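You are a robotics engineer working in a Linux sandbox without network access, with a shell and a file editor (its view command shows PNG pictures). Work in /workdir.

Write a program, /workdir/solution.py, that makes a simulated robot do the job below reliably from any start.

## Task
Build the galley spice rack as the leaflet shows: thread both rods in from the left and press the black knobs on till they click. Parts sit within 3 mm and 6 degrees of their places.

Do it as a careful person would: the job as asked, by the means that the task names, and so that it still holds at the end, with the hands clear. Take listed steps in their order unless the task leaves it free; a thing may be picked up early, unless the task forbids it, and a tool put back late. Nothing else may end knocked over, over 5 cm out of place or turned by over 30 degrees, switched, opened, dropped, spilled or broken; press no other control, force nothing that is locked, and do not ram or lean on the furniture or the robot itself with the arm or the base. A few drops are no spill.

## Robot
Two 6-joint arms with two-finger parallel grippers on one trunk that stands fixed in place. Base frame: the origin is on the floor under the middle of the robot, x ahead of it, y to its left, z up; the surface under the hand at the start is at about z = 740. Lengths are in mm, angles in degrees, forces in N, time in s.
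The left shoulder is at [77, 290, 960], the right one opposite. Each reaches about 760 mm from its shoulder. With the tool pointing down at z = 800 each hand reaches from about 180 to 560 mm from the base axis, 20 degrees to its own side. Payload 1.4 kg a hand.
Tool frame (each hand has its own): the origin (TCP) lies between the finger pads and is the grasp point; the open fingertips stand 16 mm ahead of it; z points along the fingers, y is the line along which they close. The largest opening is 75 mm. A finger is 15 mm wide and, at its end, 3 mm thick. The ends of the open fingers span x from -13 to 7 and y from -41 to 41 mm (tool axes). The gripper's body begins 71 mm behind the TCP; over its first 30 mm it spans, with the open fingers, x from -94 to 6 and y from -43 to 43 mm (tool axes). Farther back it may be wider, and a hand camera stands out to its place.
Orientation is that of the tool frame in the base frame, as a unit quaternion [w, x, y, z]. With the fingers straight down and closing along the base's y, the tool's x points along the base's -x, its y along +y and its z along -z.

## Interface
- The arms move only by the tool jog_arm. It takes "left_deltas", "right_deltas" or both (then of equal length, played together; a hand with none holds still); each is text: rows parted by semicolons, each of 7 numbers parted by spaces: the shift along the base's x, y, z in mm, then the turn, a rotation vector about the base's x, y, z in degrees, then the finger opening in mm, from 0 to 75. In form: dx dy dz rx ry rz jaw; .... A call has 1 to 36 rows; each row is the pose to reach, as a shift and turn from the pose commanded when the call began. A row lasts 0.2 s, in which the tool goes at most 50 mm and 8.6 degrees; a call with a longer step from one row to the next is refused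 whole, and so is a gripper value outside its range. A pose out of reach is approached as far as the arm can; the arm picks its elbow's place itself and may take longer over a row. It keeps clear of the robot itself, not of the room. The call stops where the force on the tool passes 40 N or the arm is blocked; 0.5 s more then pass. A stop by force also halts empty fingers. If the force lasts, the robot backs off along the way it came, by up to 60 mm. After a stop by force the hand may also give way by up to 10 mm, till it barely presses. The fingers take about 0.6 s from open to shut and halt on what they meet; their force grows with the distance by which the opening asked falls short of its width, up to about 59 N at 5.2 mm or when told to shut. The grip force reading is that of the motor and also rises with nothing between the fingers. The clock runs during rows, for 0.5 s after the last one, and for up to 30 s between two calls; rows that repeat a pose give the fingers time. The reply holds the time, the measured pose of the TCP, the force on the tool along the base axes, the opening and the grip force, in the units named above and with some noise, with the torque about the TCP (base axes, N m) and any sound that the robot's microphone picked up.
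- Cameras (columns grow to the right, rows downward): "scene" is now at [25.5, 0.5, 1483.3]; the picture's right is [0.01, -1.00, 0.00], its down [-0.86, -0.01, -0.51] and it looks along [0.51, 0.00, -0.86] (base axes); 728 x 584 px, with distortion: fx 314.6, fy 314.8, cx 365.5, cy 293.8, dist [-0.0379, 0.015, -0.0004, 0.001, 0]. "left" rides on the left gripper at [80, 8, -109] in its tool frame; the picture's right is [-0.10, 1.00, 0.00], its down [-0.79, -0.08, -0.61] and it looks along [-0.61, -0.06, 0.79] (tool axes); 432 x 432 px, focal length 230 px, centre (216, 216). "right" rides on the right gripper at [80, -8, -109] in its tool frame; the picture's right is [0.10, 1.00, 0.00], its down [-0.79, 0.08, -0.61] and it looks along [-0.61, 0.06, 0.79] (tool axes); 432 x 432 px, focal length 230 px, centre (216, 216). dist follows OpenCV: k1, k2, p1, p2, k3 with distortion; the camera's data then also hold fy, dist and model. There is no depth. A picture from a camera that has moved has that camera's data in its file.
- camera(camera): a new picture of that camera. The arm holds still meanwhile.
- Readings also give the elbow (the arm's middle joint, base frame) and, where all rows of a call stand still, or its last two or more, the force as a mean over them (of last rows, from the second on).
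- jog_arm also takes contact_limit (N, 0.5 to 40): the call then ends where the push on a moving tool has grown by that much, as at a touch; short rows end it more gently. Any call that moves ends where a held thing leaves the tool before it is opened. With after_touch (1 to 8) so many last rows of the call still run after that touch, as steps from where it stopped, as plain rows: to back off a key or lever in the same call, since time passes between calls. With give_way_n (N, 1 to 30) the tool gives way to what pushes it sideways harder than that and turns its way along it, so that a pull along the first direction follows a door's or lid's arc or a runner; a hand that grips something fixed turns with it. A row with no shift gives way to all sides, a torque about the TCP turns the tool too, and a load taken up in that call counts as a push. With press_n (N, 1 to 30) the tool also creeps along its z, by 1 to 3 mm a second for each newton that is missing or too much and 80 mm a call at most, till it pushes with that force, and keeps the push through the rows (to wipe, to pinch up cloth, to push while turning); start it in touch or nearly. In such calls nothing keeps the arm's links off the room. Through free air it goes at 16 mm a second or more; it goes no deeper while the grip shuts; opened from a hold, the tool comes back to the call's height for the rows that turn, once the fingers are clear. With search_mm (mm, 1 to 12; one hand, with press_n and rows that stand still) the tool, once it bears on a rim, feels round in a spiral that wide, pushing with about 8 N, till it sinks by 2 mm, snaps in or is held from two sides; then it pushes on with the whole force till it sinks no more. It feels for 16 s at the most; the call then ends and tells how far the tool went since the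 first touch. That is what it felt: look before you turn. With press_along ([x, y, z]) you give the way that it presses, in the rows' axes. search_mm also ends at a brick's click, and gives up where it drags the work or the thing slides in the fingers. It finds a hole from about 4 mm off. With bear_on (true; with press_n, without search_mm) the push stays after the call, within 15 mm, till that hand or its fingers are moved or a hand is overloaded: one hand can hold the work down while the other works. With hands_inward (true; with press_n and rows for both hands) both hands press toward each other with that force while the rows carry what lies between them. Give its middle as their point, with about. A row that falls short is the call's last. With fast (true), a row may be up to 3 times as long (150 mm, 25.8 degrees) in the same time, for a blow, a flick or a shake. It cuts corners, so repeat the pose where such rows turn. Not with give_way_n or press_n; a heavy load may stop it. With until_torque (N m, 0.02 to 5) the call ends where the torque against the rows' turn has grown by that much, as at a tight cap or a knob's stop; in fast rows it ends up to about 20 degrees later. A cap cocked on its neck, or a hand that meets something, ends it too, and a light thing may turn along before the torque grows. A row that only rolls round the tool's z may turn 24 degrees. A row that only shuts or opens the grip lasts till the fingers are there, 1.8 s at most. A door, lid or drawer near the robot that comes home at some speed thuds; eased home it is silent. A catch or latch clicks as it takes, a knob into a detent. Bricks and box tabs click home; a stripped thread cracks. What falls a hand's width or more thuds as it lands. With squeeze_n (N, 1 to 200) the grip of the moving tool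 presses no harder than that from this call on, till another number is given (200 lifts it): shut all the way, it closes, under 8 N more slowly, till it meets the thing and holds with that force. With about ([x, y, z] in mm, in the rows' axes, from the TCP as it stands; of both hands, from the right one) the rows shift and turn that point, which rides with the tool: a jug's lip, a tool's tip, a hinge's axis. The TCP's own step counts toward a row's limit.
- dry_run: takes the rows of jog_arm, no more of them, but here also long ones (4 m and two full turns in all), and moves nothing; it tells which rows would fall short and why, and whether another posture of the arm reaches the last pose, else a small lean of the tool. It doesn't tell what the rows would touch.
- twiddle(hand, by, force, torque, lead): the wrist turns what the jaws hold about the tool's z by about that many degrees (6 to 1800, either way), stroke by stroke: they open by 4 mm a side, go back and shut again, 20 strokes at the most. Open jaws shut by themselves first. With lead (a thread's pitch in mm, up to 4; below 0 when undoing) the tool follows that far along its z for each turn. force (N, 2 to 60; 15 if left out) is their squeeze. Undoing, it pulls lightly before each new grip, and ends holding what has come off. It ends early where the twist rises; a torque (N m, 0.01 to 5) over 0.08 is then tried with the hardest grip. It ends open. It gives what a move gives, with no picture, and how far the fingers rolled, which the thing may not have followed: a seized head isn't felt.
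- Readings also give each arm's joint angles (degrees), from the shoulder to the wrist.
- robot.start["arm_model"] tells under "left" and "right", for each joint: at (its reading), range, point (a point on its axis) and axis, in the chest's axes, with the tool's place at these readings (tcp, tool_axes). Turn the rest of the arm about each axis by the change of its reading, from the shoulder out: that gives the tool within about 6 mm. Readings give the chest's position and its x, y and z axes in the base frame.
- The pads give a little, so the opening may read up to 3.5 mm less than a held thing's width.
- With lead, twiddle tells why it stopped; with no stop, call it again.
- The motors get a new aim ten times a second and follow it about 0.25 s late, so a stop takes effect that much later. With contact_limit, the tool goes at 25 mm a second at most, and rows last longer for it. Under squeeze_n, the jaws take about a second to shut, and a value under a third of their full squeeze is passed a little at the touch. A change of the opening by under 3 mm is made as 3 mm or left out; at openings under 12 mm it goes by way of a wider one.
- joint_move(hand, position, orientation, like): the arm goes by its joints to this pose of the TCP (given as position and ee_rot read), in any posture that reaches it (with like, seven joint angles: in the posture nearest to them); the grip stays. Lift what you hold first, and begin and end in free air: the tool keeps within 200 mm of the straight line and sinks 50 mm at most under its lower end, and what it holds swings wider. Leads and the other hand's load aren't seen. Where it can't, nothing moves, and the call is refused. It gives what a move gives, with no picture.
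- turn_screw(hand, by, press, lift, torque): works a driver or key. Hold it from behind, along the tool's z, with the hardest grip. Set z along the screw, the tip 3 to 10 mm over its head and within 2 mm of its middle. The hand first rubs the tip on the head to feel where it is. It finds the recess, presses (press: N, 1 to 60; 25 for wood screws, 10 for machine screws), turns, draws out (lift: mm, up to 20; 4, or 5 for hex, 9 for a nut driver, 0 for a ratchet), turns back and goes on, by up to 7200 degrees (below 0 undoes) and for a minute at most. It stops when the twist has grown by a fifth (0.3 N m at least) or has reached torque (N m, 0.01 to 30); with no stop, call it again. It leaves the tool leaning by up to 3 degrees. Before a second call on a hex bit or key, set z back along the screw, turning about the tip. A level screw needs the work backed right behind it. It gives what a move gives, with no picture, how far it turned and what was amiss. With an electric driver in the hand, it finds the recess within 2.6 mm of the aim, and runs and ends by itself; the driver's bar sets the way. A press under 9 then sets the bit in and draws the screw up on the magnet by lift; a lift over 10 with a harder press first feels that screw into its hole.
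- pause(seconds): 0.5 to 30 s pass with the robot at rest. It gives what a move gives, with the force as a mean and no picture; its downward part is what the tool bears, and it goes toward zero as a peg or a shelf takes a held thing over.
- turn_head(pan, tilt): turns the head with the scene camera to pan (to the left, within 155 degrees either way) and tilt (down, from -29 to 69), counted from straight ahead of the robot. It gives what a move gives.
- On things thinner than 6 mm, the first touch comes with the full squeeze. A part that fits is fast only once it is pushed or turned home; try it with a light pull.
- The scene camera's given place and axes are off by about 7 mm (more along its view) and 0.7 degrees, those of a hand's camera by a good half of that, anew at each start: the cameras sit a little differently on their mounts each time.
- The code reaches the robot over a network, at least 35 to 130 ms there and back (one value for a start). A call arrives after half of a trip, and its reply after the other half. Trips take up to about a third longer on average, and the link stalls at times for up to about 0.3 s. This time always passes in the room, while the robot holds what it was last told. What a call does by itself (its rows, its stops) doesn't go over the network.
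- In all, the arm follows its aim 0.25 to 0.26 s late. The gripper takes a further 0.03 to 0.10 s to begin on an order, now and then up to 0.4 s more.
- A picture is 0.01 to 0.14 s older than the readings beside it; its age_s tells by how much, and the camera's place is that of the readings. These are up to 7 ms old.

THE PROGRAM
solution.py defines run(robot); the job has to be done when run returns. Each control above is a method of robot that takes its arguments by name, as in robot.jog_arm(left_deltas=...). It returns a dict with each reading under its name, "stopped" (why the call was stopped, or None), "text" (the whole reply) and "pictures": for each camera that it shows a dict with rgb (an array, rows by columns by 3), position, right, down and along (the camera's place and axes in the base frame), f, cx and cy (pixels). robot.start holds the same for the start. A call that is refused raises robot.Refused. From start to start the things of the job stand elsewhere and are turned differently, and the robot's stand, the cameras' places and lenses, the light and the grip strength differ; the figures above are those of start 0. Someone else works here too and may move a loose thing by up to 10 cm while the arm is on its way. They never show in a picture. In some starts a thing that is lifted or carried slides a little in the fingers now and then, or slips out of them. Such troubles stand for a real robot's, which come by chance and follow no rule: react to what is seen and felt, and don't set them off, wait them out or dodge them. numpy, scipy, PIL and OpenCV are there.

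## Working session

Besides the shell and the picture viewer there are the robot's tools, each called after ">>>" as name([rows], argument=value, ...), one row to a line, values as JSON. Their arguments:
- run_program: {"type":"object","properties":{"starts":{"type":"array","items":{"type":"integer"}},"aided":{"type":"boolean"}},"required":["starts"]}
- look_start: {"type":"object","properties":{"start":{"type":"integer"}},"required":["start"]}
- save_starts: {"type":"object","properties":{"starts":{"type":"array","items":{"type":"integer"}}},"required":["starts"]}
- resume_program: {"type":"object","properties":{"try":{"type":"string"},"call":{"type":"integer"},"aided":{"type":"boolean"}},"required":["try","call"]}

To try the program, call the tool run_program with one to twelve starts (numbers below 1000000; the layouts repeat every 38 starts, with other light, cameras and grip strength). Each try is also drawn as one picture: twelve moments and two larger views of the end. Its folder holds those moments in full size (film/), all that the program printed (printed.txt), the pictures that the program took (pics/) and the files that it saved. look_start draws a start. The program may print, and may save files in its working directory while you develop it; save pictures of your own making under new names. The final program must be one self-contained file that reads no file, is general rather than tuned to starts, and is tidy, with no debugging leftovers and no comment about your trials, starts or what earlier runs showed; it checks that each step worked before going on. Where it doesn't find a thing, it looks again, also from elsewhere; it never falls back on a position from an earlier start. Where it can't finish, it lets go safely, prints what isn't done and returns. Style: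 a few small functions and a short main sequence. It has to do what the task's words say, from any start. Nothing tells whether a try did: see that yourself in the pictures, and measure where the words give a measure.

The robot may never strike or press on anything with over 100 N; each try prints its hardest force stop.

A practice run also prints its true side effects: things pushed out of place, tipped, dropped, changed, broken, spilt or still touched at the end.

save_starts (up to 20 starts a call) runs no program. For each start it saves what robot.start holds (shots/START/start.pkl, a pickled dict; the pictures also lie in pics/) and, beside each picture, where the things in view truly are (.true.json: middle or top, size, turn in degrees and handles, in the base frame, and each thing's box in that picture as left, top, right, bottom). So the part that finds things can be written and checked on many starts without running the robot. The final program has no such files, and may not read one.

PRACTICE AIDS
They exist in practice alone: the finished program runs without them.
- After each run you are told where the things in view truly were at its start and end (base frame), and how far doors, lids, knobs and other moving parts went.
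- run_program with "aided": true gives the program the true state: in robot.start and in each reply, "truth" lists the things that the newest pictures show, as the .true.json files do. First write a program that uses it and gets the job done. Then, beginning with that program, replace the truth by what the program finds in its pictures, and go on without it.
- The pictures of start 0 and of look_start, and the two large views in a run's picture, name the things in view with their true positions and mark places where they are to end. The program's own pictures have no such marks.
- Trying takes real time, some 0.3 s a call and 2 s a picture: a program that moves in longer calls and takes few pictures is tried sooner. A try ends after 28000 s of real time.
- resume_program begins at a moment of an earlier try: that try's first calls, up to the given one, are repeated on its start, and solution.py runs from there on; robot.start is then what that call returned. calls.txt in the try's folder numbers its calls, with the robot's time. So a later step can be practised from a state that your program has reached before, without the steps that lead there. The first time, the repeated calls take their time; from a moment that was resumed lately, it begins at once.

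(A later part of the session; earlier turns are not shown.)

```bash
cd /workdir && cat src/g_hand.py
```

```text
# ---------------------------------------------------------------- keeping clear

def distances(points, shape):
    """For each point how far it is from a shape at least; below 0 inside."""
    return np.min([(points @ planes[:, :3].T + planes[:, 3]).max(1) for planes, _ in shape.blocks], 0)


def separation(movers, things, enough=40.0):
    """The least distance between two lists of placed shapes, up to what is enough."""
    least = enough
    for (a, A), (b, B) in itertools.product(movers, things):
        relative = inv(B) @ A
        corners = carry(relative, a.corners)
        if np.maximum(corners.min(0) - b.high, b.low - corners.max(0)).max() < least:
            least = min(least, max(min(distances(carry(relative, a.probes), b).min(),
                                       distances(carry(inv(relative), b.probes), a).min()), -99))
    return least


def line(A, B, step):
    """Poses from A (left out) to B, at most this many mm and half as many degrees apart."""
    way = gap(A, B)
    n = int(max(np.linalg.norm(way[:3]), 2 * np.linalg.norm(way[3:])) / step) + 1
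    return [moved(A, way * k / n) for k in range(1, n + 1)]


def sweep(a, b, step):
    n = int(np.abs(b - a).max() / step) + 1
    return [a + (b - a) * k / n for k in range(1, n + 1)]


def grown_path(start, goal, clear):
    """Grows trees of clear joint angles from both ends until they meet."""
    def grow(tree, target):
        path = min(tree, key=lambda path: np.linalg.norm((path[-1] - target) * [1, 1, 1, 0.7, 0.6, 0.3]))
        for q in itertools.takewhile(clear, sweep(path[-1], target, 3)):
            tree.append(path := path + [q])
        return path
    trees = [[start]], [[goal]]
    for k in range(160):
        target = np.clip((start, goal)[k % 2] + RANDOM.normal([0, -15, -5, 10, 0, 0], 30), LOWEST + 2, HIGHEST - 2)
        first = grow(trees[k % 2], target)
        second = grow(trees[1 - k % 2], first[-1])
        if np.allclose(first[-1], second[-1]):
            return (first + second[::-1])[::1 - 2 * (k % 2)][1:]


# ---------------------------------------------------------------- moving an arm

STIFFNESS = np.array([80, 80, 80, 10, 10, 10]) * np.pi / 180
FRICTION = np.array([0.25, 0.2, 1.0, 1.0, 0.9, 0.75])
LOAD_FRICTION = np.array([0, 0.13, 0, 0, 0, 0])
SAG = np.array([0, -0.25, -0.25, 0, 0, 0])
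GUARD = 20
CLOSE = np.array([0.05, 0.05, 0.08, 0.1, 0.1, 0.15])


def drive(paths, speed=1.0):
    """Commands lists of motor angles, one list for each hand. False if the robot stopped on the way."""
    hands, rows = list(paths), []
    last = [hand.aim for hand in hands]
    for angles in zip(*paths.values()):
        ways = [gap(T, chain(hand.side, q)[-1]) for hand, q, T in zip(hands, angles, last)]
        n = int(max(max(np.linalg.norm(w[:3]) / 48, np.linalg.norm(w[3:]) / 8.3) for w in ways) / speed) + 1
        rows += [[moved(T, w * k / n) for T, w in zip(last, ways)] for k in range(1, n + 1)]
        last = rows[-1]
    while rows:
        n = -(-len(rows) // -(-len(rows) // 36))
        while any(np.linalg.norm(gap(hand.aim, T)[3:]) > 170 for row in rows[:n] for hand, T in zip(hands, row)):
            n -= 1
        texts = collections.ChainMap(*[hand.deltas([row[k] for row in rows[:n]]) for k, hand in enumerate(hands)])
        reply = hands[0].robot.jog_arm(**texts)
        for hand in (hands[0], hands[0].other):
            hand.take(reply)
        if reply["stopped"] or "out of reach" in reply["text"]:
            for hand in hands:
                hand.rebase(1.0)
            return False
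        for hand, T in zip(hands, rows[n - 1]):
            hand.aim = T
        rows = rows[n:]
    return True


class Hand(Linkage):
    """An arm with its gripper and camera. All poses that it is given are true ones."""

    def __init__(self, robot, world, name):
        super().__init__(world, SIDES[name])
        self.robot, self.world, self.name = robot, world, name
        self.other, self.load, self.force = None, None, np.zeros(3)
        self.gripper = world.add("gripper", None, np.eye(4), [0.3, 0.15, 0.3, 0.1, 0.1, 0.1], self)
        self.take(robot.start)
        self.aim, self.wish, self.jaw = self.reading, self.q, self.width
        self.friction, self.sense, self.doubt = FRICTION, np.zeros(6), np.tile(np.eye(2) * 0.2 ** 2, (6, 1, 1))
        shot = robot.start["pictures"][name]
        mount = inv(self.reading) @ frame(shot["right"], shot["down"], shot["along"], shot["position"])
        self.camera = Body(world, "camera", CAMERA, nudge(step_of(mount)), [3, 3, 6, 0.45, 0.45, 0.45], self)
        self.tint = table_tint(shot["rgb"])
        self.picture = Picture(shot, self.tint)

    def take(self, reply):
        w, *v = reply[self.name + "_ee_rot"]
        self.reading = shift(reply[self.name + "_position"])
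        self.reading[:3, :3] = Rotation.from_quat([*v, w]).as_matrix()
        self.width, self.reply = reply[self.name + "_gripper_width"], reply
        self.gripper.shape = gripper_shape(round(self.width))
        self.turn_to(joints_for(self.side, self.reading))

    def rebase(self, doubt):
        """Notes that the robot now commands about the pose that it has reached."""
        self.aim, self.wish, self.force = self.reading, self.q, np.zeros(3)
        self.doubt[:, 0, 0] += doubt ** 2

    def angles(self, T):
        q = self.motors(T)
        if q is None:
            raise Trouble(f"a pose is beyond the {self.name} arm's reach")
        return q

    def frames_at(self, q):
        return self.footing @ chain(self.side, q + self.zeros + self.give * self.torques)

    @property
    def goal(self):
        """The true pose that was last aimed at."""
        return self.frames_at(self.wish)[-1] @ self.slop

    def links(self, frames, jaw=None):
        return [(gripper_shape(round(self.width if jaw is None else jaw)), frames[6]),
                (CAMERA, frames[6] @ self.camera.local), (WRIST, frames[3]), (FOREARM, frames[2])]

    def parts(self, q, jaw=None, load=True):
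        frames = self.frames_at(q)
        held = self.world.family(self.load) if load and self.load else []
        return self.links(frames, jaw) + [(body.shape, frames[6] @ inv(self.pose) @ body.pose) for body in held]

    def apart(self, q, enough, other_q=None):
        """How far the two arms are from each other: truly, and by their motors, which the robot's own guard goes by."""
        other, other_q = self.other, self.other.q if other_q is None else other_q
        by_motors = separation(self.links(chain(self.side, q)), other.links(chain(other.side, other_q)), enough)
        return separation(self.parts(q, load=False), other.parts(other_q, load=False), by_motors)

    def obstacles(self, ignore=()):
        return self.world.fixtures + [(body.shape, body.pose) for body in self.world.known()
                                      if body not in ignore and not body.rides_on(self) and body.name != "gripper"]

    @contextlib.contextmanager
    def imagined(self, T):
        """For a while the belief has the tool at this pose."""
        real, self.q = self.q, self.angles(T)
        self.correct(0)
        yield
        self.q = real
        self.correct(0)

    def room(self, q, things, enough, jaw=None, load=True):
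        """How far the arm is from things, and by its motors from the robot's body."""
        by_motors = separation(self.links(chain(self.side, q), jaw), ROBOT, enough + GUARD) - GUARD
        return separation(self.parts(q, jaw, load), things, by_motors)

    def clearance(self, T, things, jaw=None, margin=3):
        """How far the arm would be from the things at this pose; far below 0 if it is out of reach."""
        return self.room(self.motors(T, False), things, 40, jaw) if self.leeway(T) > margin else -99

    def routes(self, goal):
        """Ways through joint space that keep clear of everything."""
        things, start = self.obstacles() + self.other.parts(self.other.q, load=False), self.wish

        def room(q):
            return np.array([self.room(q, things, 23), self.apart(q, 46)])
        ends = [(q, room(q)) for q in (start, goal)]

        def clear(q):
            return (room(q) > np.min([(22, 45)] + [near - 2 + 0.6 * np.abs(q - end).max() for end, near in ends], 0)).all()
        neutral = np.array([0, -10, 0, 70, 0, 0])
        lifts = [lambda q: q, lambda q: q + [0, -4, -6, 10, 0, 0], lambda q: q + [0, -10, -10, 20, 0, 0],
                 lambda q: q + (neutral - q) * [0, 0.5, 0.5, 0.5, 0, 0], lambda q: q + (neutral - q) * [0, 1, 1, 1, 1, 0]]
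        vias = [[lifts[i](start), lifts[j](goal)] for i, j in sorted(itertools.product(range(5), repeat=2), key=sum)]
        for via in vias:
            stops = [start, *np.clip(via, LOWEST + 2, HIGHEST - 2), goal]
            path = [q for a, b in zip(stops, stops[1:]) if (a != b).any() for q in sweep(a, b, 3)]
            if all(clear(path[k]) for k in RANDOM.permutation(len(path))):
                yield path or [goal]
        yield from filter(None, (grown_path(start, goal, clear) for _ in range(2)))

    def permitted(self, path):
        """Whether the robot's own guard lets the arm follow these motor angles."""
        poses = [chain(self.side, q)[-1] for q in path[::-(len(path) // 24 + 1)][::-1]]
        return "fall short" not in self.robot.dry_run(**self.deltas(poses))["text"]

    def deltas(self, poses):
        return {self.name + "_deltas": ";".join(" ".join(f"{v:.3f}" for v in (*gap(self.aim, T), self.jaw)) for T in poses)}

    def lead(self, sense):
        """How far the commands must be ahead of the joints to move them this way (-1, 0 or 1 each) against friction."""
        return SAG + sense * (self.friction + LOAD_FRICTION * np.abs(self.torques))

    def commands(self, path, rest=3):
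        """What to command so that the joints follow a path. Joints that need not move are left to their friction."""
        path = np.array([self.q, *path])
        senses = np.sign(np.diff(path, axis=0)) * (np.abs(path - self.q).max(0) > CLOSE)
        self.wish, self.sense = path[-1], senses[-1]
        return [q + self.lead(sense) for q, sense in zip([*path, *[path[-1]] * rest], [senses[0], *senses, *[senses[-1]] * rest])]

    def learn(self, start, noise):
        """Where the joints came to rest tells of their friction and of the pose that the robot really commands."""
        went = np.where(self.sense != 0, self.sense, np.sign(self.q - start) * (np.abs(self.q - start) > 0.2))
        surprise = self.wish - self.q + self.lead(self.sense) - self.lead(went)
        H = np.c_[-np.abs(went), went]
        self.doubt = self.doubt + np.diag([0.16, 0.025]) ** 2
        PH = np.einsum("jab,jb->ja", self.doubt, H)
        gain = PH / ((PH * H).sum(1) + noise ** 2)[:, None]
        self.doubt = self.doubt - gain[:, :, None] * PH[:, None]
        offset, friction = gain.T * surprise
        self.friction = np.clip(self.friction + friction, FRICTION - 0.45, FRICTION + 0.35)
        self.aim = moved(self.aim, gap(self.reading, chain(self.side, self.q + offset)[-1]))

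    def run(self, path, speed=1.0, noise=0.12):
        """Follows motor angles through free air."""
        start, self.force = self.q, np.zeros(3)
        if not drive({self: self.commands(path)}, speed):
            raise Trouble(f"the {self.name} arm was stopped on its way")
        self.learn(start, noise)

    def travel(self, T, jaw=None):
        """Goes to a pose through free air."""
        self.jaw = self.jaw if jaw is None else jaw
        path = next(filter(self.permitted, itertools.islice(self.routes(self.angles(T)), 6)), None)
        if path is None:
            raise NoWay(f"the {self.name} arm finds no clear way")
        self.run(path[::-2][::-1], 0.6 if self.load else 0.9, 0.3)

    def glide(self, T, step=8.0):
        """Goes along a straight line through free air."""
        self.run([self.angles(P) for P in line(self.pose, T, step)])

    def poise(self, T, point=(0, 0, 0), within=(0.6, 0.6, 0.8), axes=np.eye(4)):
        """Makes small moves until a point that rides on the tool is where it should be, along the axes of a frame."""
        for attempt in range(9):
            miss = (carry(T, point) - carry(self.pose, point)) @ axes[:3, :3]
            if np.linalg.norm(miss / within) < 1 + attempt / 10 and np.linalg.norm(gap(self.pose, T)[3:]) < 0.7:
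                break
            self.glide(T)
        LOG.append(('poise', attempt, miss))

    def pushing(self, stages, point, step):
        """Commands for straight moves to (pose, force) stages; the force acts at a point that rides on the tool."""
        path, forces, last, force = [], [], self.pose @ shift(point), self.force
        for T, goal in stages:
            poses = line(last, T @ shift(point), step)
            poses += poses[-1:] * int(np.linalg.norm(goal - force) / 4 + 2 - len(poses))
            path += [self.angles(P @ shift(-np.array(point))) for P in poses]
            forces += list(np.linspace(force, goal, len(poses) + 1)[1:])
            last, force = poses[-1], goal
        give = self.joint_levers(last[:3, 3]) * 0.18 / np.pi / STIFFNESS[:, None]
        forces, self.force = [self.force] + forces + [force] * 3, force
        return [q + give @ f for q, f in zip(self.commands(path), forces)]

    def push(self, *stages, point=np.zeros(3), step=1.5):
        """Goes slowly through stages in which it may touch something. Tells how far the point stays from its goal."""
        drive({self: self.pushing(stages, point, step)})
        miss = carry(stages[-1][0], point) - carry(self.pose, point)
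        LOG.append(('say', 'push', miss))
        return miss

    def creep(self, T, step=2.0):
        return self.push((T, np.zeros(3)), step=step)

    def relax(self):
        """Takes away whatever push the arm still has."""
        self.wish, self.force = self.q, np.zeros(3)
        drive({self: [self.q + SAG] * 3})

    def grip(self, jaw):
        """Opens or shuts the fingers and tells the opening."""
        if self.jaw < self.width - 2 < jaw:
            self.relax()
            self.doubt[:, 0, 0] += 0.3 ** 2
        self.jaw = jaw
        drive({self: [joints_for(self.side, self.aim)] * 3})
        return self.width

    def hold(self, part, grip):
        """Notes that the fingers have shut on a part, which now lies flat and midway between them."""
        G = grip.pose @ nudge(step_of(inv(part.pose @ grip.taken) @ self.pose) * [1, 0, 1, 0, 1, 0])
        part.put(inv(G), [1.2, 0.25, 1.2, 0.4, 1.5, 0.4], self, G)
        self.load, self.hold_grip = part, grip

    def look(self):
        """Takes a picture. Tells for each body in view whether it is where it was thought to be."""
        self.picture = Picture(self.robot.camera(camera=self.name)["pictures"][self.name], self.tint)
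        bodies = [body for body in self.world.known() if body.name != "gripper"]
        self.world.screens = self.other.parts(self.other.q)[1:4]
        if self.width > 70 and not self.load:
            self.world.check(self.picture, self.camera, [self.gripper], FLOOR * 2)
        return self.world.observe(self.picture, self.camera, bodies)

    def vantages(self, target, ranges, aside):
        """Clear poses from which the camera has a point in the free part of its picture, off its middle by up to aside."""
        things, mount = self.obstacles(), self.camera.local
        for k in range(4000):
            T = hand_down([0, 0, 0], *RANDOM.uniform([-140, -35, -50], [140, 60, 50]))
            sight = (T @ mount)[:3, :3] @ unit([0, -0.45, 1] + RANDOM.uniform(-1, 1, 3) * [aside, aside / 2, 0])
            T[:3, 3] = target - sight * (RANDOM.uniform(*ranges) + k / 50) - T[:3, :3] @ mount[:3, 3]
            if sight[2] < -0.3 and self.leeway(T) > 6 and self.apart(self.angles(T), 66) > 65 and self.clearance(T, things) > 25:
                yield T
```

```bash
cd /workdir && cat src/h_survey.py src/i_base.py src/j_plan.py
```

```text
# ---------------------------------------------------------------- finding the things

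def slab(*ranges):
    return Shape("").box(*ranges).done(), np.eye(4)


def leaflets(foot):
    """They stand behind the parts and lean back."""
    return Shape("").box((0, 300), (-900, 900), (0, 300)).done(), shift(foot, 0, TABLE) @ turn(0, 24, 0)


BENCH = slab((100, 1000), (-900, 900), (600, TABLE))
ROBOT = [slab((-200, 150), (-460, 460), (850, 892)), slab((-100, 70), (-70, 70), (850, 1600))]


def around(centre, radius):
    return lambda spots: np.linalg.norm(spots[:, :2] - centre[:2], axis=1) < radius


def rests(shape):
    """The ways in which a thing lies on the bench."""
    return [standing(0, 0, 0, TABLE + (9.4 if shape is KNOB else 0))]


class Workshop:
    """The robot's two hands and the things of the job."""

    def __init__(self, robot):
        self.world = world = World()
        self.left, self.right = self.hands = [Hand(robot, world, name) for name in SIDES]
        self.left.other, self.right.other = self.right, self.left
        world.fixtures = [slab((100, 1000), (-900, 900), (600, 850)), leaflets(630), *ROBOT]
        self.base = world.add("base", BASE)
        self.holders = [world.add(*named) for named in (("upright holder", UPRIGHT_HOLDER),
                                                        ("board holder", BOARD_HOLDER), ("rod rest", ROD_REST))]
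        self.uprights = [world.add("upright", UPRIGHT, shift(x, 7, 23), [0.7, 0.7, 0.3, 0.4, 1, 0.7], self.holders[0])
                         for x in (-52, 0, 52)]
        self.board = world.add("back board", BOARD, shift(0, 0, 6), [1.5, 0.7, 0.3, 1.5, 0.2, 0.5], self.holders[1])
        self.rods = [world.add("rod", ROD, shift(0, y, 21), [3, 0.7, 0.3, 0, 0.2, 0.4], self.holders[2]) for y in (-24, 24)]
        self.knobs = [world.add("knob", KNOB) for _ in range(2)]

    def things(self):
        return [body for body in self.world.known() if body.name != "gripper"]


def park(hand):
    hand.travel(hand_down([240, 370 * hand.side, 1010]), jaw=None if hand.load else 75)


def view(hand, target, ranges, merit, among=12, aside=0.15):
    """Goes to the best of some vantage points and looks."""
    poses = list(itertools.islice(hand.vantages(np.asarray(target, float), ranges, aside), among))
    for T in sorted(poses, key=merit, reverse=True)[:3]:
        with contextlib.suppress(NoWay):
            hand.travel(T)
            return hand.look()
    raise NoWay(f"the {hand.name} camera can't get a view")


def steepness(hand, target):
    return lambda T: unit((T @ hand.camera.local)[:3, 3] - target)[2]


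def novelty(hand, body):
    """How unsure the camera's place would be at a pose."""
    def merit(T):
        with hand.imagined(T):
            return np.diag(hand.world.spread(hand.camera, body)) @ [1, 1, 1, 9, 9, 9]
    return merit


def find(hand, body, centre, radius, yaws=range(0, 360, 12)):
    """Searches the bench round a point, from one place after another, and confirms the find from a second place."""
    for attempt in range(7):
        aside = turn(0, 0, 120 * attempt)[:3, 0] * radius * (0.5 if attempt > 1 else 0)
        target = np.r_[centre[:2], TABLE + 20] + aside
        view(hand, target, (260, 340) if body.shape is KNOB else (330, 420), steepness(hand, target))
        if hand.world.search(hand.picture, hand.camera, body, rests(body.shape), yaws, around(centre, radius)):
            eye = unit(hand.camera.pose[:3, 3] - body.middle)
            if view(hand, body.middle, (230, 330), lambda T: -abs(unit((T @ hand.camera.local)[:3, 3] - body.middle) @ eye - 0.88)).get(body):
                return
            body.found = False
    raise Trouble(f"the {body.name} was not found")


def calibrate(hand, body):
    """Looks at a body from all sorts of postures, which brings out the arm's errors."""
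    for _ in range(5):
        view(hand, body.middle, (240, 380), novelty(hand, body))


def fence(shop):
    """Marks as out of bounds the leaflets behind the job's things and the other job's parts to their left."""
    x, y, _ = np.vstack([carry(body.pose, body.shape.corners) for body in shop.things()]).max(0)
    shop.world.fixtures = [BENCH, leaflets(x + 10), slab((390, 900), (max(y + 5, 200), 900), (600, TABLE + 52)), *ROBOT]


def survey(shop):
    left, right = shop.hands
    for hand in shop.hands:
        park(hand)
    find(right, shop.base, np.array([390, -50]), 260)
    calibrate(right, shop.base)
    find(right, shop.holders[2], np.array([620, -190]), 230, range(-150, -29, 12))
    for knob in shop.knobs:
        find(right, knob, np.array([440, -240]), 250, range(0, 180, 20))
    park(right)
    calibrate(left, shop.base)
    find(left, shop.holders[0], np.array([420, 160]), 230)
    find(left, shop.holders[1], np.array([600, 120]), 240, range(-180, 0, 12))
    park(left)
    fence(shop)


def locate(hand, body):
    """Makes sure of a body's place, and searches for it if it is no longer there."""
    if not hand.look().get(body):
        raise Trouble(f"the {body.name} is gone")


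def approach(hand, body, G, before, jaw):
    """Brings the tool to just before a pose G on a body, correcting by sight on the way."""
    far = moved(np.eye(4), step_of(before) * 2)
    hand.travel(far @ body.pose @ G, jaw)
    for offset in (far, before):
        if not hand.look().get(body):
            return False
        hand.poise(before @ body.pose @ G, within=(1.5, 1.5, 2) if offset is far else (0.7, 0.7, 1.5))
    return True


# ---------------------------------------------------------------- sliding the base to where both hands can work on it

GRID = np.arange(240, 661, 10), np.arange(-340, 261, 10), np.arange(-180, 180, 7.5)


def site_leeway(shop, site, takes):
    """The joints' least leeway over the moves that the building will take, with the base at this place."""
    left, right = shop.hands
    needs = [left.leeway(site @ hand_down([x, -28, 50], 0, 10)) for x in (-335, -120)]
    needs += [right.leeway(site @ hand_down([150, -28, 46], 180, 35))]
    for k, x in enumerate(SLOTS):
        above = site @ hand_down([x, 0, 125], 90, 15)
        needs.append(max(left.leeway(above), min(right.leeway(above), takes[k])))
    return min(needs)


def sliding_way(shop):
    """The best way over the bench, as rows of x, y and yaw, from where the base lies to a good site."""
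    points = np.vstack([carry(body.pose, body.shape.probes)[:, :2] for body in shop.things() if body is not shop.base])
    points = np.unique(np.round(points / 6), axis=0) * 6
    x, y, yaw = np.meshgrid(*GRID, indexing="ij")
    room = np.zeros(x.shape)
    for k, angle in enumerate(GRID[2]):
        offsets = (points - np.stack([x[..., k], y[..., k]], -1)[:, :, None]) @ turn(0, 0, angle)[:2, :2]
        room[..., k] = (np.abs(offsets) - BASE.high[:2]).max(-1).min(-1)
    toll = 1 + (np.clip(35 - room, 0, None) / 8) ** 3 + np.clip(270 - x, 0, None) / 8
    cost = np.full(x.shape, np.inf)
    takes = sorted(max(shop.right.leeway(u.pose @ hand_down([0, 0, 110], 90, p)) for p in (0, 15, 30)) for u in shop.uprights)
    for cell in map(tuple, np.argwhere((x >= 260) & (x <= 350) & (y % 20 == 0) & (np.abs(yaw + 90) < 25) & (room > 5))):
        strain = np.clip(24 - site_leeway(shop, standing(x[cell], y[cell], yaw[cell]), takes), 0, None)
        cost[cell] = 10 * toll[cell] + strain ** 2 + (abs(x[cell] - 280) + abs(y[cell]) / 2 + abs(yaw[cell] + 90)) * 0.5
    for _ in range(120):
        cost = np.minimum(cost, toll + minimum_filter(cost, 3, mode=("nearest", "nearest", "wrap")))
    here = [*shop.base.pose[:2, 3], heading(shop.base.pose)]
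    cell = tuple(np.abs(axis - value).argmin() for axis, value in zip(GRID, here))
    way, steps = [cell], sorted(itertools.product((-1, 0, 1), repeat=3), key=np.linalg.norm)
    while True:
        near = [(*np.clip(np.add(cell, step)[:2], 0, np.subtract(x.shape[:2], 1)), (cell[2] + step[2]) % x.shape[2]) for step in steps]
        best = min(near, key=lambda c: round(cost[c], 1))
        if not cost[best] + toll[cell] < cost[cell] + 0.2:
            break
        way.append(cell := best)
    way = np.array([here] + [(x[c], y[c], yaw[c]) for c in way[1:]])
    way[:, 2] = np.unwrap(way[:, 2], period=360)
    way[1:-1] = (way[:-2] + way[1:-1] + way[2:]) / 3
    return way


def place_base(shop):
    """The base is wider than the gripper opens, so it is pinched between an end slot and that end, and slid along."""
    base = shop.base
    pinches = [hand_down([x, -6, 21], yaw, pitch) for pitch in (0, 20) for x in (-111.2, 111.2) for yaw in (90, -90)]
    for _ in range(7):
        poses = [standing(*row, TABLE + 4) for row in sliding_way(shop)]
        if len(poses) < 4:
            return

        def reach(hand, G):
            things = hand.obstacles([base])
            if min(hand.clearance(shift(0, 0, z) @ base.pose @ G, things, 20, 6) for z in (0, 40)) < 1:
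                return 0
            return len(list(itertools.takewhile(lambda P: hand.clearance(P @ G, things, 14, 6) > 4, poses)))
        count, hand, G = max(((reach(hand, G), hand, G) for G in pinches for hand in shop.hands), key=lambda c: c[0])
        LOG.append(('say', 'slide', len(poses), count, hand.name, G[:3, 3], show(poses[-1])))
        if count < 3:
            raise Trouble("the base can't be reached")
        if approach(hand, base, G, shift(0, 0, 17), 19.5) and hand.creep(base.pose @ G)[2] > -5 and 9 < hand.grip(0) < 16:
            base.attach(hand)
            hand.load = base
            hand.run([hand.angles(P @ G) for P in poses[:count]], 0.4)
            hand.creep(shift(0, 0, -4) @ hand.goal)
            hand.load = None
            base.attach(None)
            base.put(standing(*base.pose[:2, 3], heading(base.pose)), [3, 4, 0.1, 0.05, 0.05, 3])
        hand.grip(19)
        hand.creep(shift(0, 0, 45) @ hand.pose, 4)
        locate(hand, base)
        park(hand)
    raise Trouble("the base could not be brought into place")


# ---------------------------------------------------------------- choosing how to hold a part

class Grip(collections.namedtuple("Grip", "pose lean width jaw cost fits")):
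    """A tool pose in a part's frame. The tool may come with a lean; the part then turns as the fingers shut."""

    @property
    def taken(self):
        return self.pose @ turn(self.lean, 0, 0)

    def twins(self, shape):
        return [self._replace(pose=twin @ self.pose) for twin in TWINS[shape]]


def spins(n):
    return [turn(360 * k / n, 0, 0) for k in range(n)]


def upright_grips():
    return [Grip(hand_down([0, -6, 72], yaw, pitch), lean, 9, 28, abs(pitch - 10) / 8 + abs(lean), True)
            for yaw in (90, -90) for pitch in (-25, -10, 0, 10, 20, 30, 40) for lean in (0, -7, 7)]


def board_grips():
    return [Grip(hand_down([x, 0, 74], 0, pitch), lean, 7, 30, abs(pitch - 10) / 8 + abs(lean) * 0.6 + abs(x) / 20, abs(x) < 80)
            for x in (-105, -70, -40, 40, 70, 105) for pitch in (-20, 0, 15, 30, 45, 60, 70) for lean in range(-20, 21, 5)]


def rod_grips():
    return [Grip(hand_down([x, 0, 0], yaw, pitch) @ shift(0, 0, -5), 0, 9.6, 26, abs(pitch - 10) / 8 + abs(x) / 30, x < -50)
            for x in (-92, -40, 0, 30, 48) for yaw in (0, 180) for pitch in range(-30, 46, 15)]


def knob_grips():
    return [Grip(hand_down([x, 0, 0], yaw, pitch) @ shift(2, 0, -back), 0, 19, 38, abs(abs(pitch) - 35) / 4 + back - 11 - x, True)
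            for x in (-2, -6) for yaw in (0, 180) for pitch in range(-35, 36, 10) for back in (9, 11, 13)]


GRIPS = {UPRIGHT: upright_grips(), BOARD: board_grips(), ROD: rod_grips(), KNOB: knob_grips()}
TWINS = {UPRIGHT: [np.eye(4)], BOARD: [np.eye(4), turn(0, 0, 180)], ROD: spins(24), KNOB: spins(8)}
WAYS = {UPRIGHT: [(0, 0, 0), (0, 0, 35)], BOARD: [(0, 0, 0), (0, 0, 95)], ROD: [(-85, 0, 0), (-240, 0, 0)], KNOB: [(0, 0, 0), (-30, 0, 0)]}
NO_WAY = -1000.0


def ease(hand, poses, jaw, things):
    """How well the empty hand can take these poses: far from its joints' limits and clear of things."""
    leeway = min(hand.leeway(T) for T in poses)
    room = hand.room(hand.motors(poses[0], False), things, 6, jaw, load=False) if leeway > 3 else 0
    return min(leeway, 22) + 2 * room if room > 1.5 else NO_WAY


def best_take(hand, part, grip, things):
    """The best of a grip's twins to take a part with, after its ease."""
    def rated(twin):
        T = part.pose @ twin.taken
        return ease(hand, [T, T @ shift(0, 0, -45), shift(0, 0, 35) @ T], grip.jaw, things) if T[2, 2] < 0 else NO_WAY
    return max(((rated(twin), twin) for twin in grip.twins(part.shape)), key=lambda c: c[0])


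def best_fit(hand, shape, G, home, things):
    """The ease of the best of the like ways to bring a part home in this grip, and the part's pose for it."""
    def rated(P):
        poses = [home @ shift(way) @ inv(home) @ P @ G for way in WAYS[shape]]
        return ease(hand, poses, 20, things) if poses[0][2, 2] < 0 else NO_WAY
    return max(((rated(home @ twin), home @ twin) for twin in TWINS[shape]), key=lambda c: c[0])


def best_way(shop, part, home, fitters):
    """The hand and the grip to take a part with: if possible one in which it can be brought home."""
    ways = []
    for hand in shop.hands:
        things, others = hand.obstacles(), hand.obstacles([part])
        for grip in GRIPS[part.shape]:
            taking, twin = best_take(hand, part, grip, things)
            fitting = NO_WAY
            if taking > 0 and grip.fits and hand in fitters:
                fitting = best_fit(hand, part.shape, grip.pose, home, others)[0]
            direct = min(taking, fitting) - grip.cost
            ways.append((max(direct, taking - grip.cost - 20 - 5 * grip.fits) + RANDOM.normal(0, 0.3), hand, twin))
    return max(ways, key=lambda way: way[0])


def hand_parts(hand, G, jaw):
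    return [(gripper_shape(jaw), G), (CAMERA, G @ hand.camera.local)]


def meeting(giver, home):
    """A pose at which the giver can offer its part, and the grip with which the other hand takes it for fitting."""
    taker, part = giver.other, giver.load
    held, things = inv(part.local), taker.obstacles([part])
    grips = [twin for grip in GRIPS[part.shape]
             if grip.fits and not grip.lean and best_fit(taker, part.shape, grip.pose, home, things)[0] > 20
             for twin in grip.twins(part.shape)]
    grips = [grip for grip in grips
             if separation(hand_parts(taker, grip.pose, grip.jaw), hand_parts(giver, held, grip.jaw), 20) > 18]
    offers = []
    for _ in range(4000 if grips else 0):
        grip = grips[RANDOM.integers(len(grips))]
        T = hand_down([0, 0, 0], *RANDOM.uniform([-140, -45, -60], [140, 80, 60]))
        T[:3, 3] = RANDOM.uniform([280, -130, 900], [460, 130, 1020]) - carry(T @ part.local, part.shape.middle)
        P = T @ part.local @ grip.pose
        leeway = giver.leeway(T)
        if leeway > 8:
            offers.append((min(leeway, taker.leeway(P), taker.leeway(P @ shift(0, 0, -70)), 25) - grip.cost, T, P, grip))
    best = (0, None, None)
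    for score, T, P, grip in sorted(offers, key=lambda offer: -offer[0])[:40]:
        if score > 0:
            own, other = giver.parts(giver.angles(T)), taker.parts(taker.angles(P), grip.jaw)
            if separation(own + other, things, 30) > 25:
                best = max(best, (score + giver.apart(giver.angles(T), 60, taker.angles(P)) / 2 - 15, T, grip), key=lambda c: c[0])
    if best[1] is None:
        raise Trouble(f"the {part.name} can't be handed over")
    return best[1:]
```

```bash
cd /workdir && cat src/k_take.py src/l_fit.py
```

```text
# ---------------------------------------------------------------- taking parts up

SLIPPED = np.array([2.5, 0, 2.5, 0, 3, 0])


def close_on(hand, part, grip):
    """Brings the open fingers round a part and shuts them."""
    for back in (80, 35, 0):
        T = part.pose @ grip.taken @ shift(0, 0, -back)
        if back == 80:
            hand.travel(T if hand.leeway(T) > 2 else T @ shift(0, 0, 35), grip.jaw)
        else:
            hand.glide(T, 5)
        if back and not hand.look().get(part):
            raise Lost(part)
    hand.poise(part.pose @ grip.taken, within=(1, 1, 1))
    if np.linalg.norm(gap(hand.pose, part.pose @ grip.taken)[:3]) > 4:
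        raise Trouble(f"the fingers don't get round the {part.name}")
    if not grip.width - 3.5 < hand.grip(0) < grip.width + 1.5:
        hand.grip(grip.jaw)
        raise Trouble(f"the {part.name} is not between the fingers")
    hand.hold(part, grip)


def take(hand, part, grip):
    close_on(hand, part, grip)
    hand.creep(shift(0, 0, 32) @ hand.pose, 3)


def let_go(hand, jaw, way):
    """Opens the fingers and draws them away by a shift in base axes."""
    hand.grip(jaw)
    hand.load = None
    start = hand.pose
    hand.glide(shift(way) @ start, 4)
    hand.poise(shift(way) @ start, within=(4, 4, 4))


def hand_over(giver, home):
    part, jaw = giver.load, giver.hold_grip.jaw
    T, grip = meeting(giver, home)
    giver.travel(T)
    part.loosen(SLIPPED, inv(part.local))
    close_on(giver.other, part, grip)
    let_go(giver, jaw + 10, -50 * giver.pose[:3, 2])
    park(giver)


# ---------------------------------------------------------------- bringing a held part to its place

class Fitting:
    """A held part, or else the gripper itself, and its home on the rack.
    Offsets, tilts and forces are those of one of its points, in the rack's axes."""

    def __init__(self, hand, rack, home, point):
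        self.hand, self.part = hand, hand.load or hand.gripper
        self.rack, self.home, self.point = rack, home, np.array(point, float)

    @property
    def place(self):
        return self.rack.pose @ shift(carry(self.home, self.point))

    @property
    def tip(self):
        return carry(self.part.local, self.point)

    @property
    def offset(self):
        return carry(inv(self.place) @ self.part.pose, self.point)

    def tool(self, offset, tilt=(0, 0, 0)):
        return self.place @ shift(offset) @ turn(tilt) @ inv(self.place) @ self.rack.pose @ self.home @ inv(self.part.local)

    def poise(self, offset, tilt=(0, 0, 0), within=(1, 1, 1)):
        self.hand.poise(self.tool(offset, tilt), self.tip, within, self.place)

    def push(self, *stages, step=1.5):
        """Each stage is an offset, a tilt and a force. Tells the offset that was reached."""
        self.hand.push(*[(self.tool(offset, tilt), self.place[:3, :3] @ force) for offset, tilt, force in stages],
                       point=self.tip, step=step)
        LOG.append(('say', 'at', self.offset.round(1), rotvec(inv(self.rack.pose @ self.home) @ self.part.pose).round(1)))
        return self.offset

    def make_room(self, offset):
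        """Parks the other hand if it would be in the way at this offset."""
        if self.hand.apart(self.hand.angles(self.tool(offset)), 56) < 55:
            park(self.hand.other)

    def doubt(self, spread, weights):
        """How unsure the offset is, weighted along the rack's axes."""
        J = np.linalg.solve(twists(shift(self.place[:3, 3]) @ turn(rotvec(self.rack.pose))), twists(self.part.pose))
        return np.sqrt(np.diag(J @ spread @ J.T) @ weights)

    def left_after(self, eye, T, target, spread):
        """The spread that would be left after a look from a pose."""
        world, noise = eye.world, np.diag(FLOOR ** 2)
        with eye.imagined(T):
            for body in (self.part, target):
                seen = View(eye.picture, eye.camera.pose, body.pose, *world.scene([body]))
                A = np.linalg.solve(twists(self.part.pose), twists(body.pose))
                noise = noise + A @ np.linalg.inv(seen.across.T @ (seen.across * seen.weight[:, None]) + np.eye(6) * 1e-3) @ A.T
        return spread - spread @ np.linalg.solve(spread + noise, spread)

    def watch(self, target, weights, enough):
        """The other hand's camera measures where the part is against its target, from as many places as it takes."""
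        eye, world = self.hand.other, self.hand.world
        self.part.loosen(SLIPPED, inv(self.part.local))
        world.screens = self.hand.parts(self.hand.q)[1:4]
        for count in range(4):
            spread = world.spread(target, self.part)
            LOG.append(('say', 'doubt', self.doubt(spread, weights)))
            if self.doubt(spread, weights) < enough:
                return
            eye.jaw = 75
            seen = view(eye, carry(self.part.pose, self.point), (160, 290),
                        lambda T: -self.doubt(self.left_after(eye, T, target, spread), weights), 25, 0.6)
            if not seen.get(target) and seen.get(target) is not None:
                raise Lost(target)
            if not seen.get(self.part):
                self.part.loosen(SLIPPED * 2, inv(self.part.local))
        if not seen.get(self.part):
            raise Trouble(f"the {self.part.name} is not in the fingers as it should be")


# ---------------------------------------------------------------- fitting the parts

LEVEL = NONE = np.zeros(3)


def feel_in(fit, side, end):
    """Dips a corner of the tenon into the slot, slides it to the slot's corner and rights the upright there."""
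    way, tilt = np.array([side, end, 1]), np.array([-end, side, 1])
    fit.poise(way * [-2.8, -2.5, 19], tilt * [5, 7, 0], (1, 1.5, 1))
    offset = fit.push((way * [-2.8, -2.5, 14.5], tilt * [5, 7, 0], way * [0, 0, -1]),
                      (way * [0.7, 0.5, 13], tilt * [5, 7, 0], way * [0.8, 0.5, -1]))
    for k in range(5):
        if k and offset[2] < 11.5:
            return fit.push((offset * [1, 1, 0], LEVEL, [0, 0, -3]))[2] < 3
        if offset[2] > 14.5 and (offset * way)[:2].max() > 3:
            break
        goal, force = way * [0.7, 1.5, offset[2] - 2.5], way * [0.7, 0.9 + 0.25 * k, -1 - 0.3 * k]
        offset = fit.push(*[(goal, tilt * [4, 3, twist * min(k, 2)], force) for twist in (0.8, -0.8, 0)])
    return False


def fit_upright(shop, hand, home):
    for attempt in range(6):
        wanted = carry(inv(shop.base.pose), shop.site)
        side, end = np.where(wanted[:2] < 0, -1, 1) * [(1, 1), (-1, 1), (1, -1)][attempt % 3]
        fit = Fitting(hand, shop.base, home, [4.3 * side, -6 + 19.5 * end, -16])
        hover = fit.tool([0, 0, 26], [-5 * end, 7 * side, 0])
        hand.glide(hover) if attempt else hand.travel(hover)
        fit.watch(shop.base, [1, 1, 0.3, 0, 0, 0.3], 0.6)
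        fit.make_room(NONE)
        if feel_in(fit, side, end):
            return
        fit.push((fit.offset * [1, 1, 0] + [0, 0, 28], LEVEL, NONE))
        shop.base.loosen([3, 3, 0, 0, 0, 1.5])
    raise Trouble("the upright doesn't go into its slot")


def fit_board(shop, hand, home):
    """Lowers the board's notches over the uprights, then its upper half into their slots."""
    fit = Fitting(hand, shop.base, home, [0, 0, 30])
    hand.travel(fit.tool([0, 0, 100]))
    for attempt in range(6):
        fit.watch(shop.base, [0.5, 1, 0.2, 0, 1, 3], 0.8)
        fit.make_room(NONE)
        if fit.offset[2] > 85:
            fit.poise([0, 0, 89], within=(0.8, 1.2, 1.5))
            fit.push(([0, 0, 76], LEVEL, NONE), step=2.5)
        if fit.offset[2] < 81:
            hand.glide(fit.tool([0, 0, 52]), 4)
            for aside in (0, 1.2, -1.2):
                fit.poise([0, aside, 47], within=(1.2, 0.5, 1.5))
                if fit.push(([0, aside, 32], LEVEL, NONE))[2] < 36:
                    if fit.push((fit.offset * [1, 1, 0], LEVEL, NONE), step=2.5)[2] > 1.5:
                        fit.push(*[(fit.offset * [1, 1, 0], [twist, twist, 0], [0, 0, -4]) for twist in (1, -1, 0)])
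                    if fit.offset[2] < 2.5:
                        return
                fit.push((fit.offset * [1, 1, 0] + [0, 0, 48], LEVEL, NONE), step=2.5)
        fit.push((fit.offset * [1, 1, 0] + [0, 0, 100], LEVEL, NONE), step=3)
        shop.base.loosen([3, 3, 0, 0, 0, 1.5])
    raise Trouble("the back board doesn't go into its slots")


def softness(hand, T, rack):
    """By how many mm a newton the tool gives at a pose: along the rack and, counting less, across it."""
    with hand.imagined(T):
        levers = hand.joint_levers(T[:3, 3]) @ rack.pose[:3, :2]
    return (levers ** 2 / STIFFNESS[:, None]).sum(0) @ [1, 0.4] * 0.18 / np.pi


def pressing_pose(hand, rack, point, start):
    """The stiffest clear pose, in the rack's frame, for pressing along it on a point with the shut fingertips."""
    things = hand.obstacles()
    poses = [hand_down(point, yaw + 90 - 90 * hand.side, pitch) @ turn(0, 0, spin)
             for yaw in range(-30, 31, 10) for pitch in range(45, 86, 5) for spin in range(-180, 180, 15)]
    poses = [G @ shift(-np.clip(G[0, :3] * 60 * hand.side, [-6.8, -2.8, 16], [6.8, 2.8, 16])) for G in poses]
    near, far = (rack.pose @ shift(x, 0, 0) for x in (0, start - 20 * hand.side))
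    poses = [G for G in poses if min(hand.leeway(near @ G), hand.leeway(far @ G)) > 5]
    walls = [thing for thing in things if thing[0] not in (ROD, KNOB)]
    for G in sorted(poses, key=lambda G: softness(hand, near @ G, rack)):
        if hand.clearance(far @ G, things, 0) > 12 and hand.clearance(near @ G @ shift(0, 0, -12), walls, 0) > 6:
            return G
    raise NoWay(f"the {hand.name} hand can't press on the rack")


def presser(hand, rack, point, start):
    """Brings the shut fingertips to just before a thing that is to be pressed from an offset to a point."""
    G = pressing_pose(hand, rack, point, start)
    fit = Fitting(hand, rack, G, carry(inv(G), point))
    LOG.append(('say', 'presser', softness(hand, rack.pose @ fit.home, rack), show(fit.home)))
    hand.travel(fit.tool([start - 20 * hand.side, 0, 14]), 0)
    hand.look()
    hand.glide(fit.tool([start - 15 * hand.side, 0, 0]), 3)
    fit.poise([start - 6 * hand.side, 0, 0], within=(3, 2, 2))
    return fit


def press(fits, force):
    """Two hands press toward each other along the rack, and a little downward, which keeps it from turning."""
    paths = {}
    for fit in fits:
        push = fit.place[:3, :3] @ [force * fit.hand.side, 0, -force * 0.12]
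        paths[fit.hand] = fit.hand.pushing([(fit.tool(fit.offset * [1, 0, 0]), push)], fit.tip, 1.5)
    rows = max(map(len, paths.values()))
    drive({hand: path + path[-1:] * (rows - len(path)) for hand, path in paths.items()})
    LOG.append(('say', 'press', force, *[f.offset.round(1) for f in fits], *[np.array(f.hand.reply[f.hand.name + '_wrist_force']) for f in fits]))
    return fits[0].hand.reply


def thread(fit, goal):
    """Pushes a rod on to an offset, and circles its tip where it catches."""
    for radius in (1.5, 2.5, 3.5):
        x = fit.push(([goal, 0, 0], LEVEL, NONE), step=2.5)[0]
        if x > goal - 5:
            return True
        fit.push(*[([x + 3, y, z], LEVEL, NONE) for y, z in ring(radius, n=8)], ([x + 3, 0, 0], LEVEL, NONE))
    return False


def fit_rod(shop, hand, home):
    """Threads a rod through two uprights, which is as far as the fingers on its shaft allow."""
    fit = Fitting(hand, shop.base, home, [113.5, 0, 0])
    hand.travel(fit.tool([-240, 0, 0]))
    for attempt in range(4):
        fit.watch(shop.base, [0.1, 1, 1, 0, 1, 1], 1.8)
        park(hand.other)
        fit.poise([-227, 0, 0], within=(1.5, 0.7, 0.7))
        if all(thread(fit, x) for x in (-214, -200, -128, -114, -100, -65)):
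            return
        fit.push(([-240, 0, 0], LEVEL, NONE), step=3)
        shop.base.loosen([4, 2, 0, 0, 0, 1.5])
    raise Trouble("the rod doesn't go through the uprights")


def push_home(shop, hand, rod, home):
    """Lets go of the threaded rod and pushes its head up to the first upright."""
    rod.attach(None)
    shop.base.loosen([8, 3, 0, 0, 0, 1.5])
    let_go(hand, 30, [0, 0, 55])
    hand.look()
    start = (inv(shop.base.pose) @ rod.pose)[0, 3] - home[0, 3]
    rod.put(shift(start, 0, 0) @ home, [3, 0.5, 0.5, 0, 0.3, 0.3], shop.base)
    fit = presser(hand, shop.base, carry(home, [-113.5, 0, 0]), start)
    for _ in range(4):
        fit.push(([1, 0, 0], LEVEL, NONE), step=2.5)
        rod.put(shift(fit.offset[0], 0, 0) @ home, [3, 0.5, 0.5, 0, 0.3, 0.3], shop.base)
        shop.base.loosen([5, 2, 0, 0, 0, 1.5])
        hand.look()
        LOG.append(('say', 'rod at', fit.offset, rod.local[:3, 3]))
        if fit.offset[0] > -2.5:
            rod.put(home, [1, 0.4, 0.4, 0, 0.2, 0.2], shop.base)
            fit.push(([-25, 0, 0], LEVEL, NONE), step=4)
            return
    raise Trouble("the rod doesn't go home")


def settle(shop, hand, home, play):
    """Lets go of a part and makes sure by sight that it sits at its home."""
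    part = hand.load
    shop.base.local = shop.base.local @ shift((inv(shop.base.pose) @ part.pose @ inv(home))[:3, 3] * [1, 1, 0])
    shop.base.loosen([2, 2, 0, 0, 0, 1.5])
    part.put(home, [1, 1, 2, 2, 2, 1.5], shop.base)
    let_go(hand, hand.hold_grip.jaw, [0, 0, 50])
    seen = hand.other.look()
    miss = step_of(inv(home) @ part.local)
    LOG.append(('say', 'seated', miss))
    if not seen.get(part) or np.abs(miss).max() > 3:
        raise Trouble(f"the {part.name} doesn't sit at its place")
    shop.world.fuse(shop.base, part, home, np.diag(1 / np.square(play)))


def fetch(shop, parts, home, fitters):
    """Gets one of these parts into a hand that can fit it. Gives that hand and the part's home on the rack."""
    for _ in range(4):
        hand = next((hand for hand in shop.hands if hand.load), None)
        if hand is None:
            (_, hand, grip), part = max(((best_way(shop, part, shop.base.pose @ home, fitters), part) for part in parts), key=lambda c: c[0][0])
            LOG.append(('say', 'take', part.name, hand.name, _, show(grip.pose)))
            park(hand.other)
            take(hand, part, grip)
            continue
        things = hand.obstacles()
        score, P = best_fit(hand, hand.load.shape, inv(hand.load.local), shop.base.pose @ home, things)
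        if score > 0 and hand in fitters and hand.hold_grip.fits:
            return hand, inv(shop.base.pose) @ P
        hand_over(hand, shop.base.pose @ home)
    raise Trouble("no grip was found")
```

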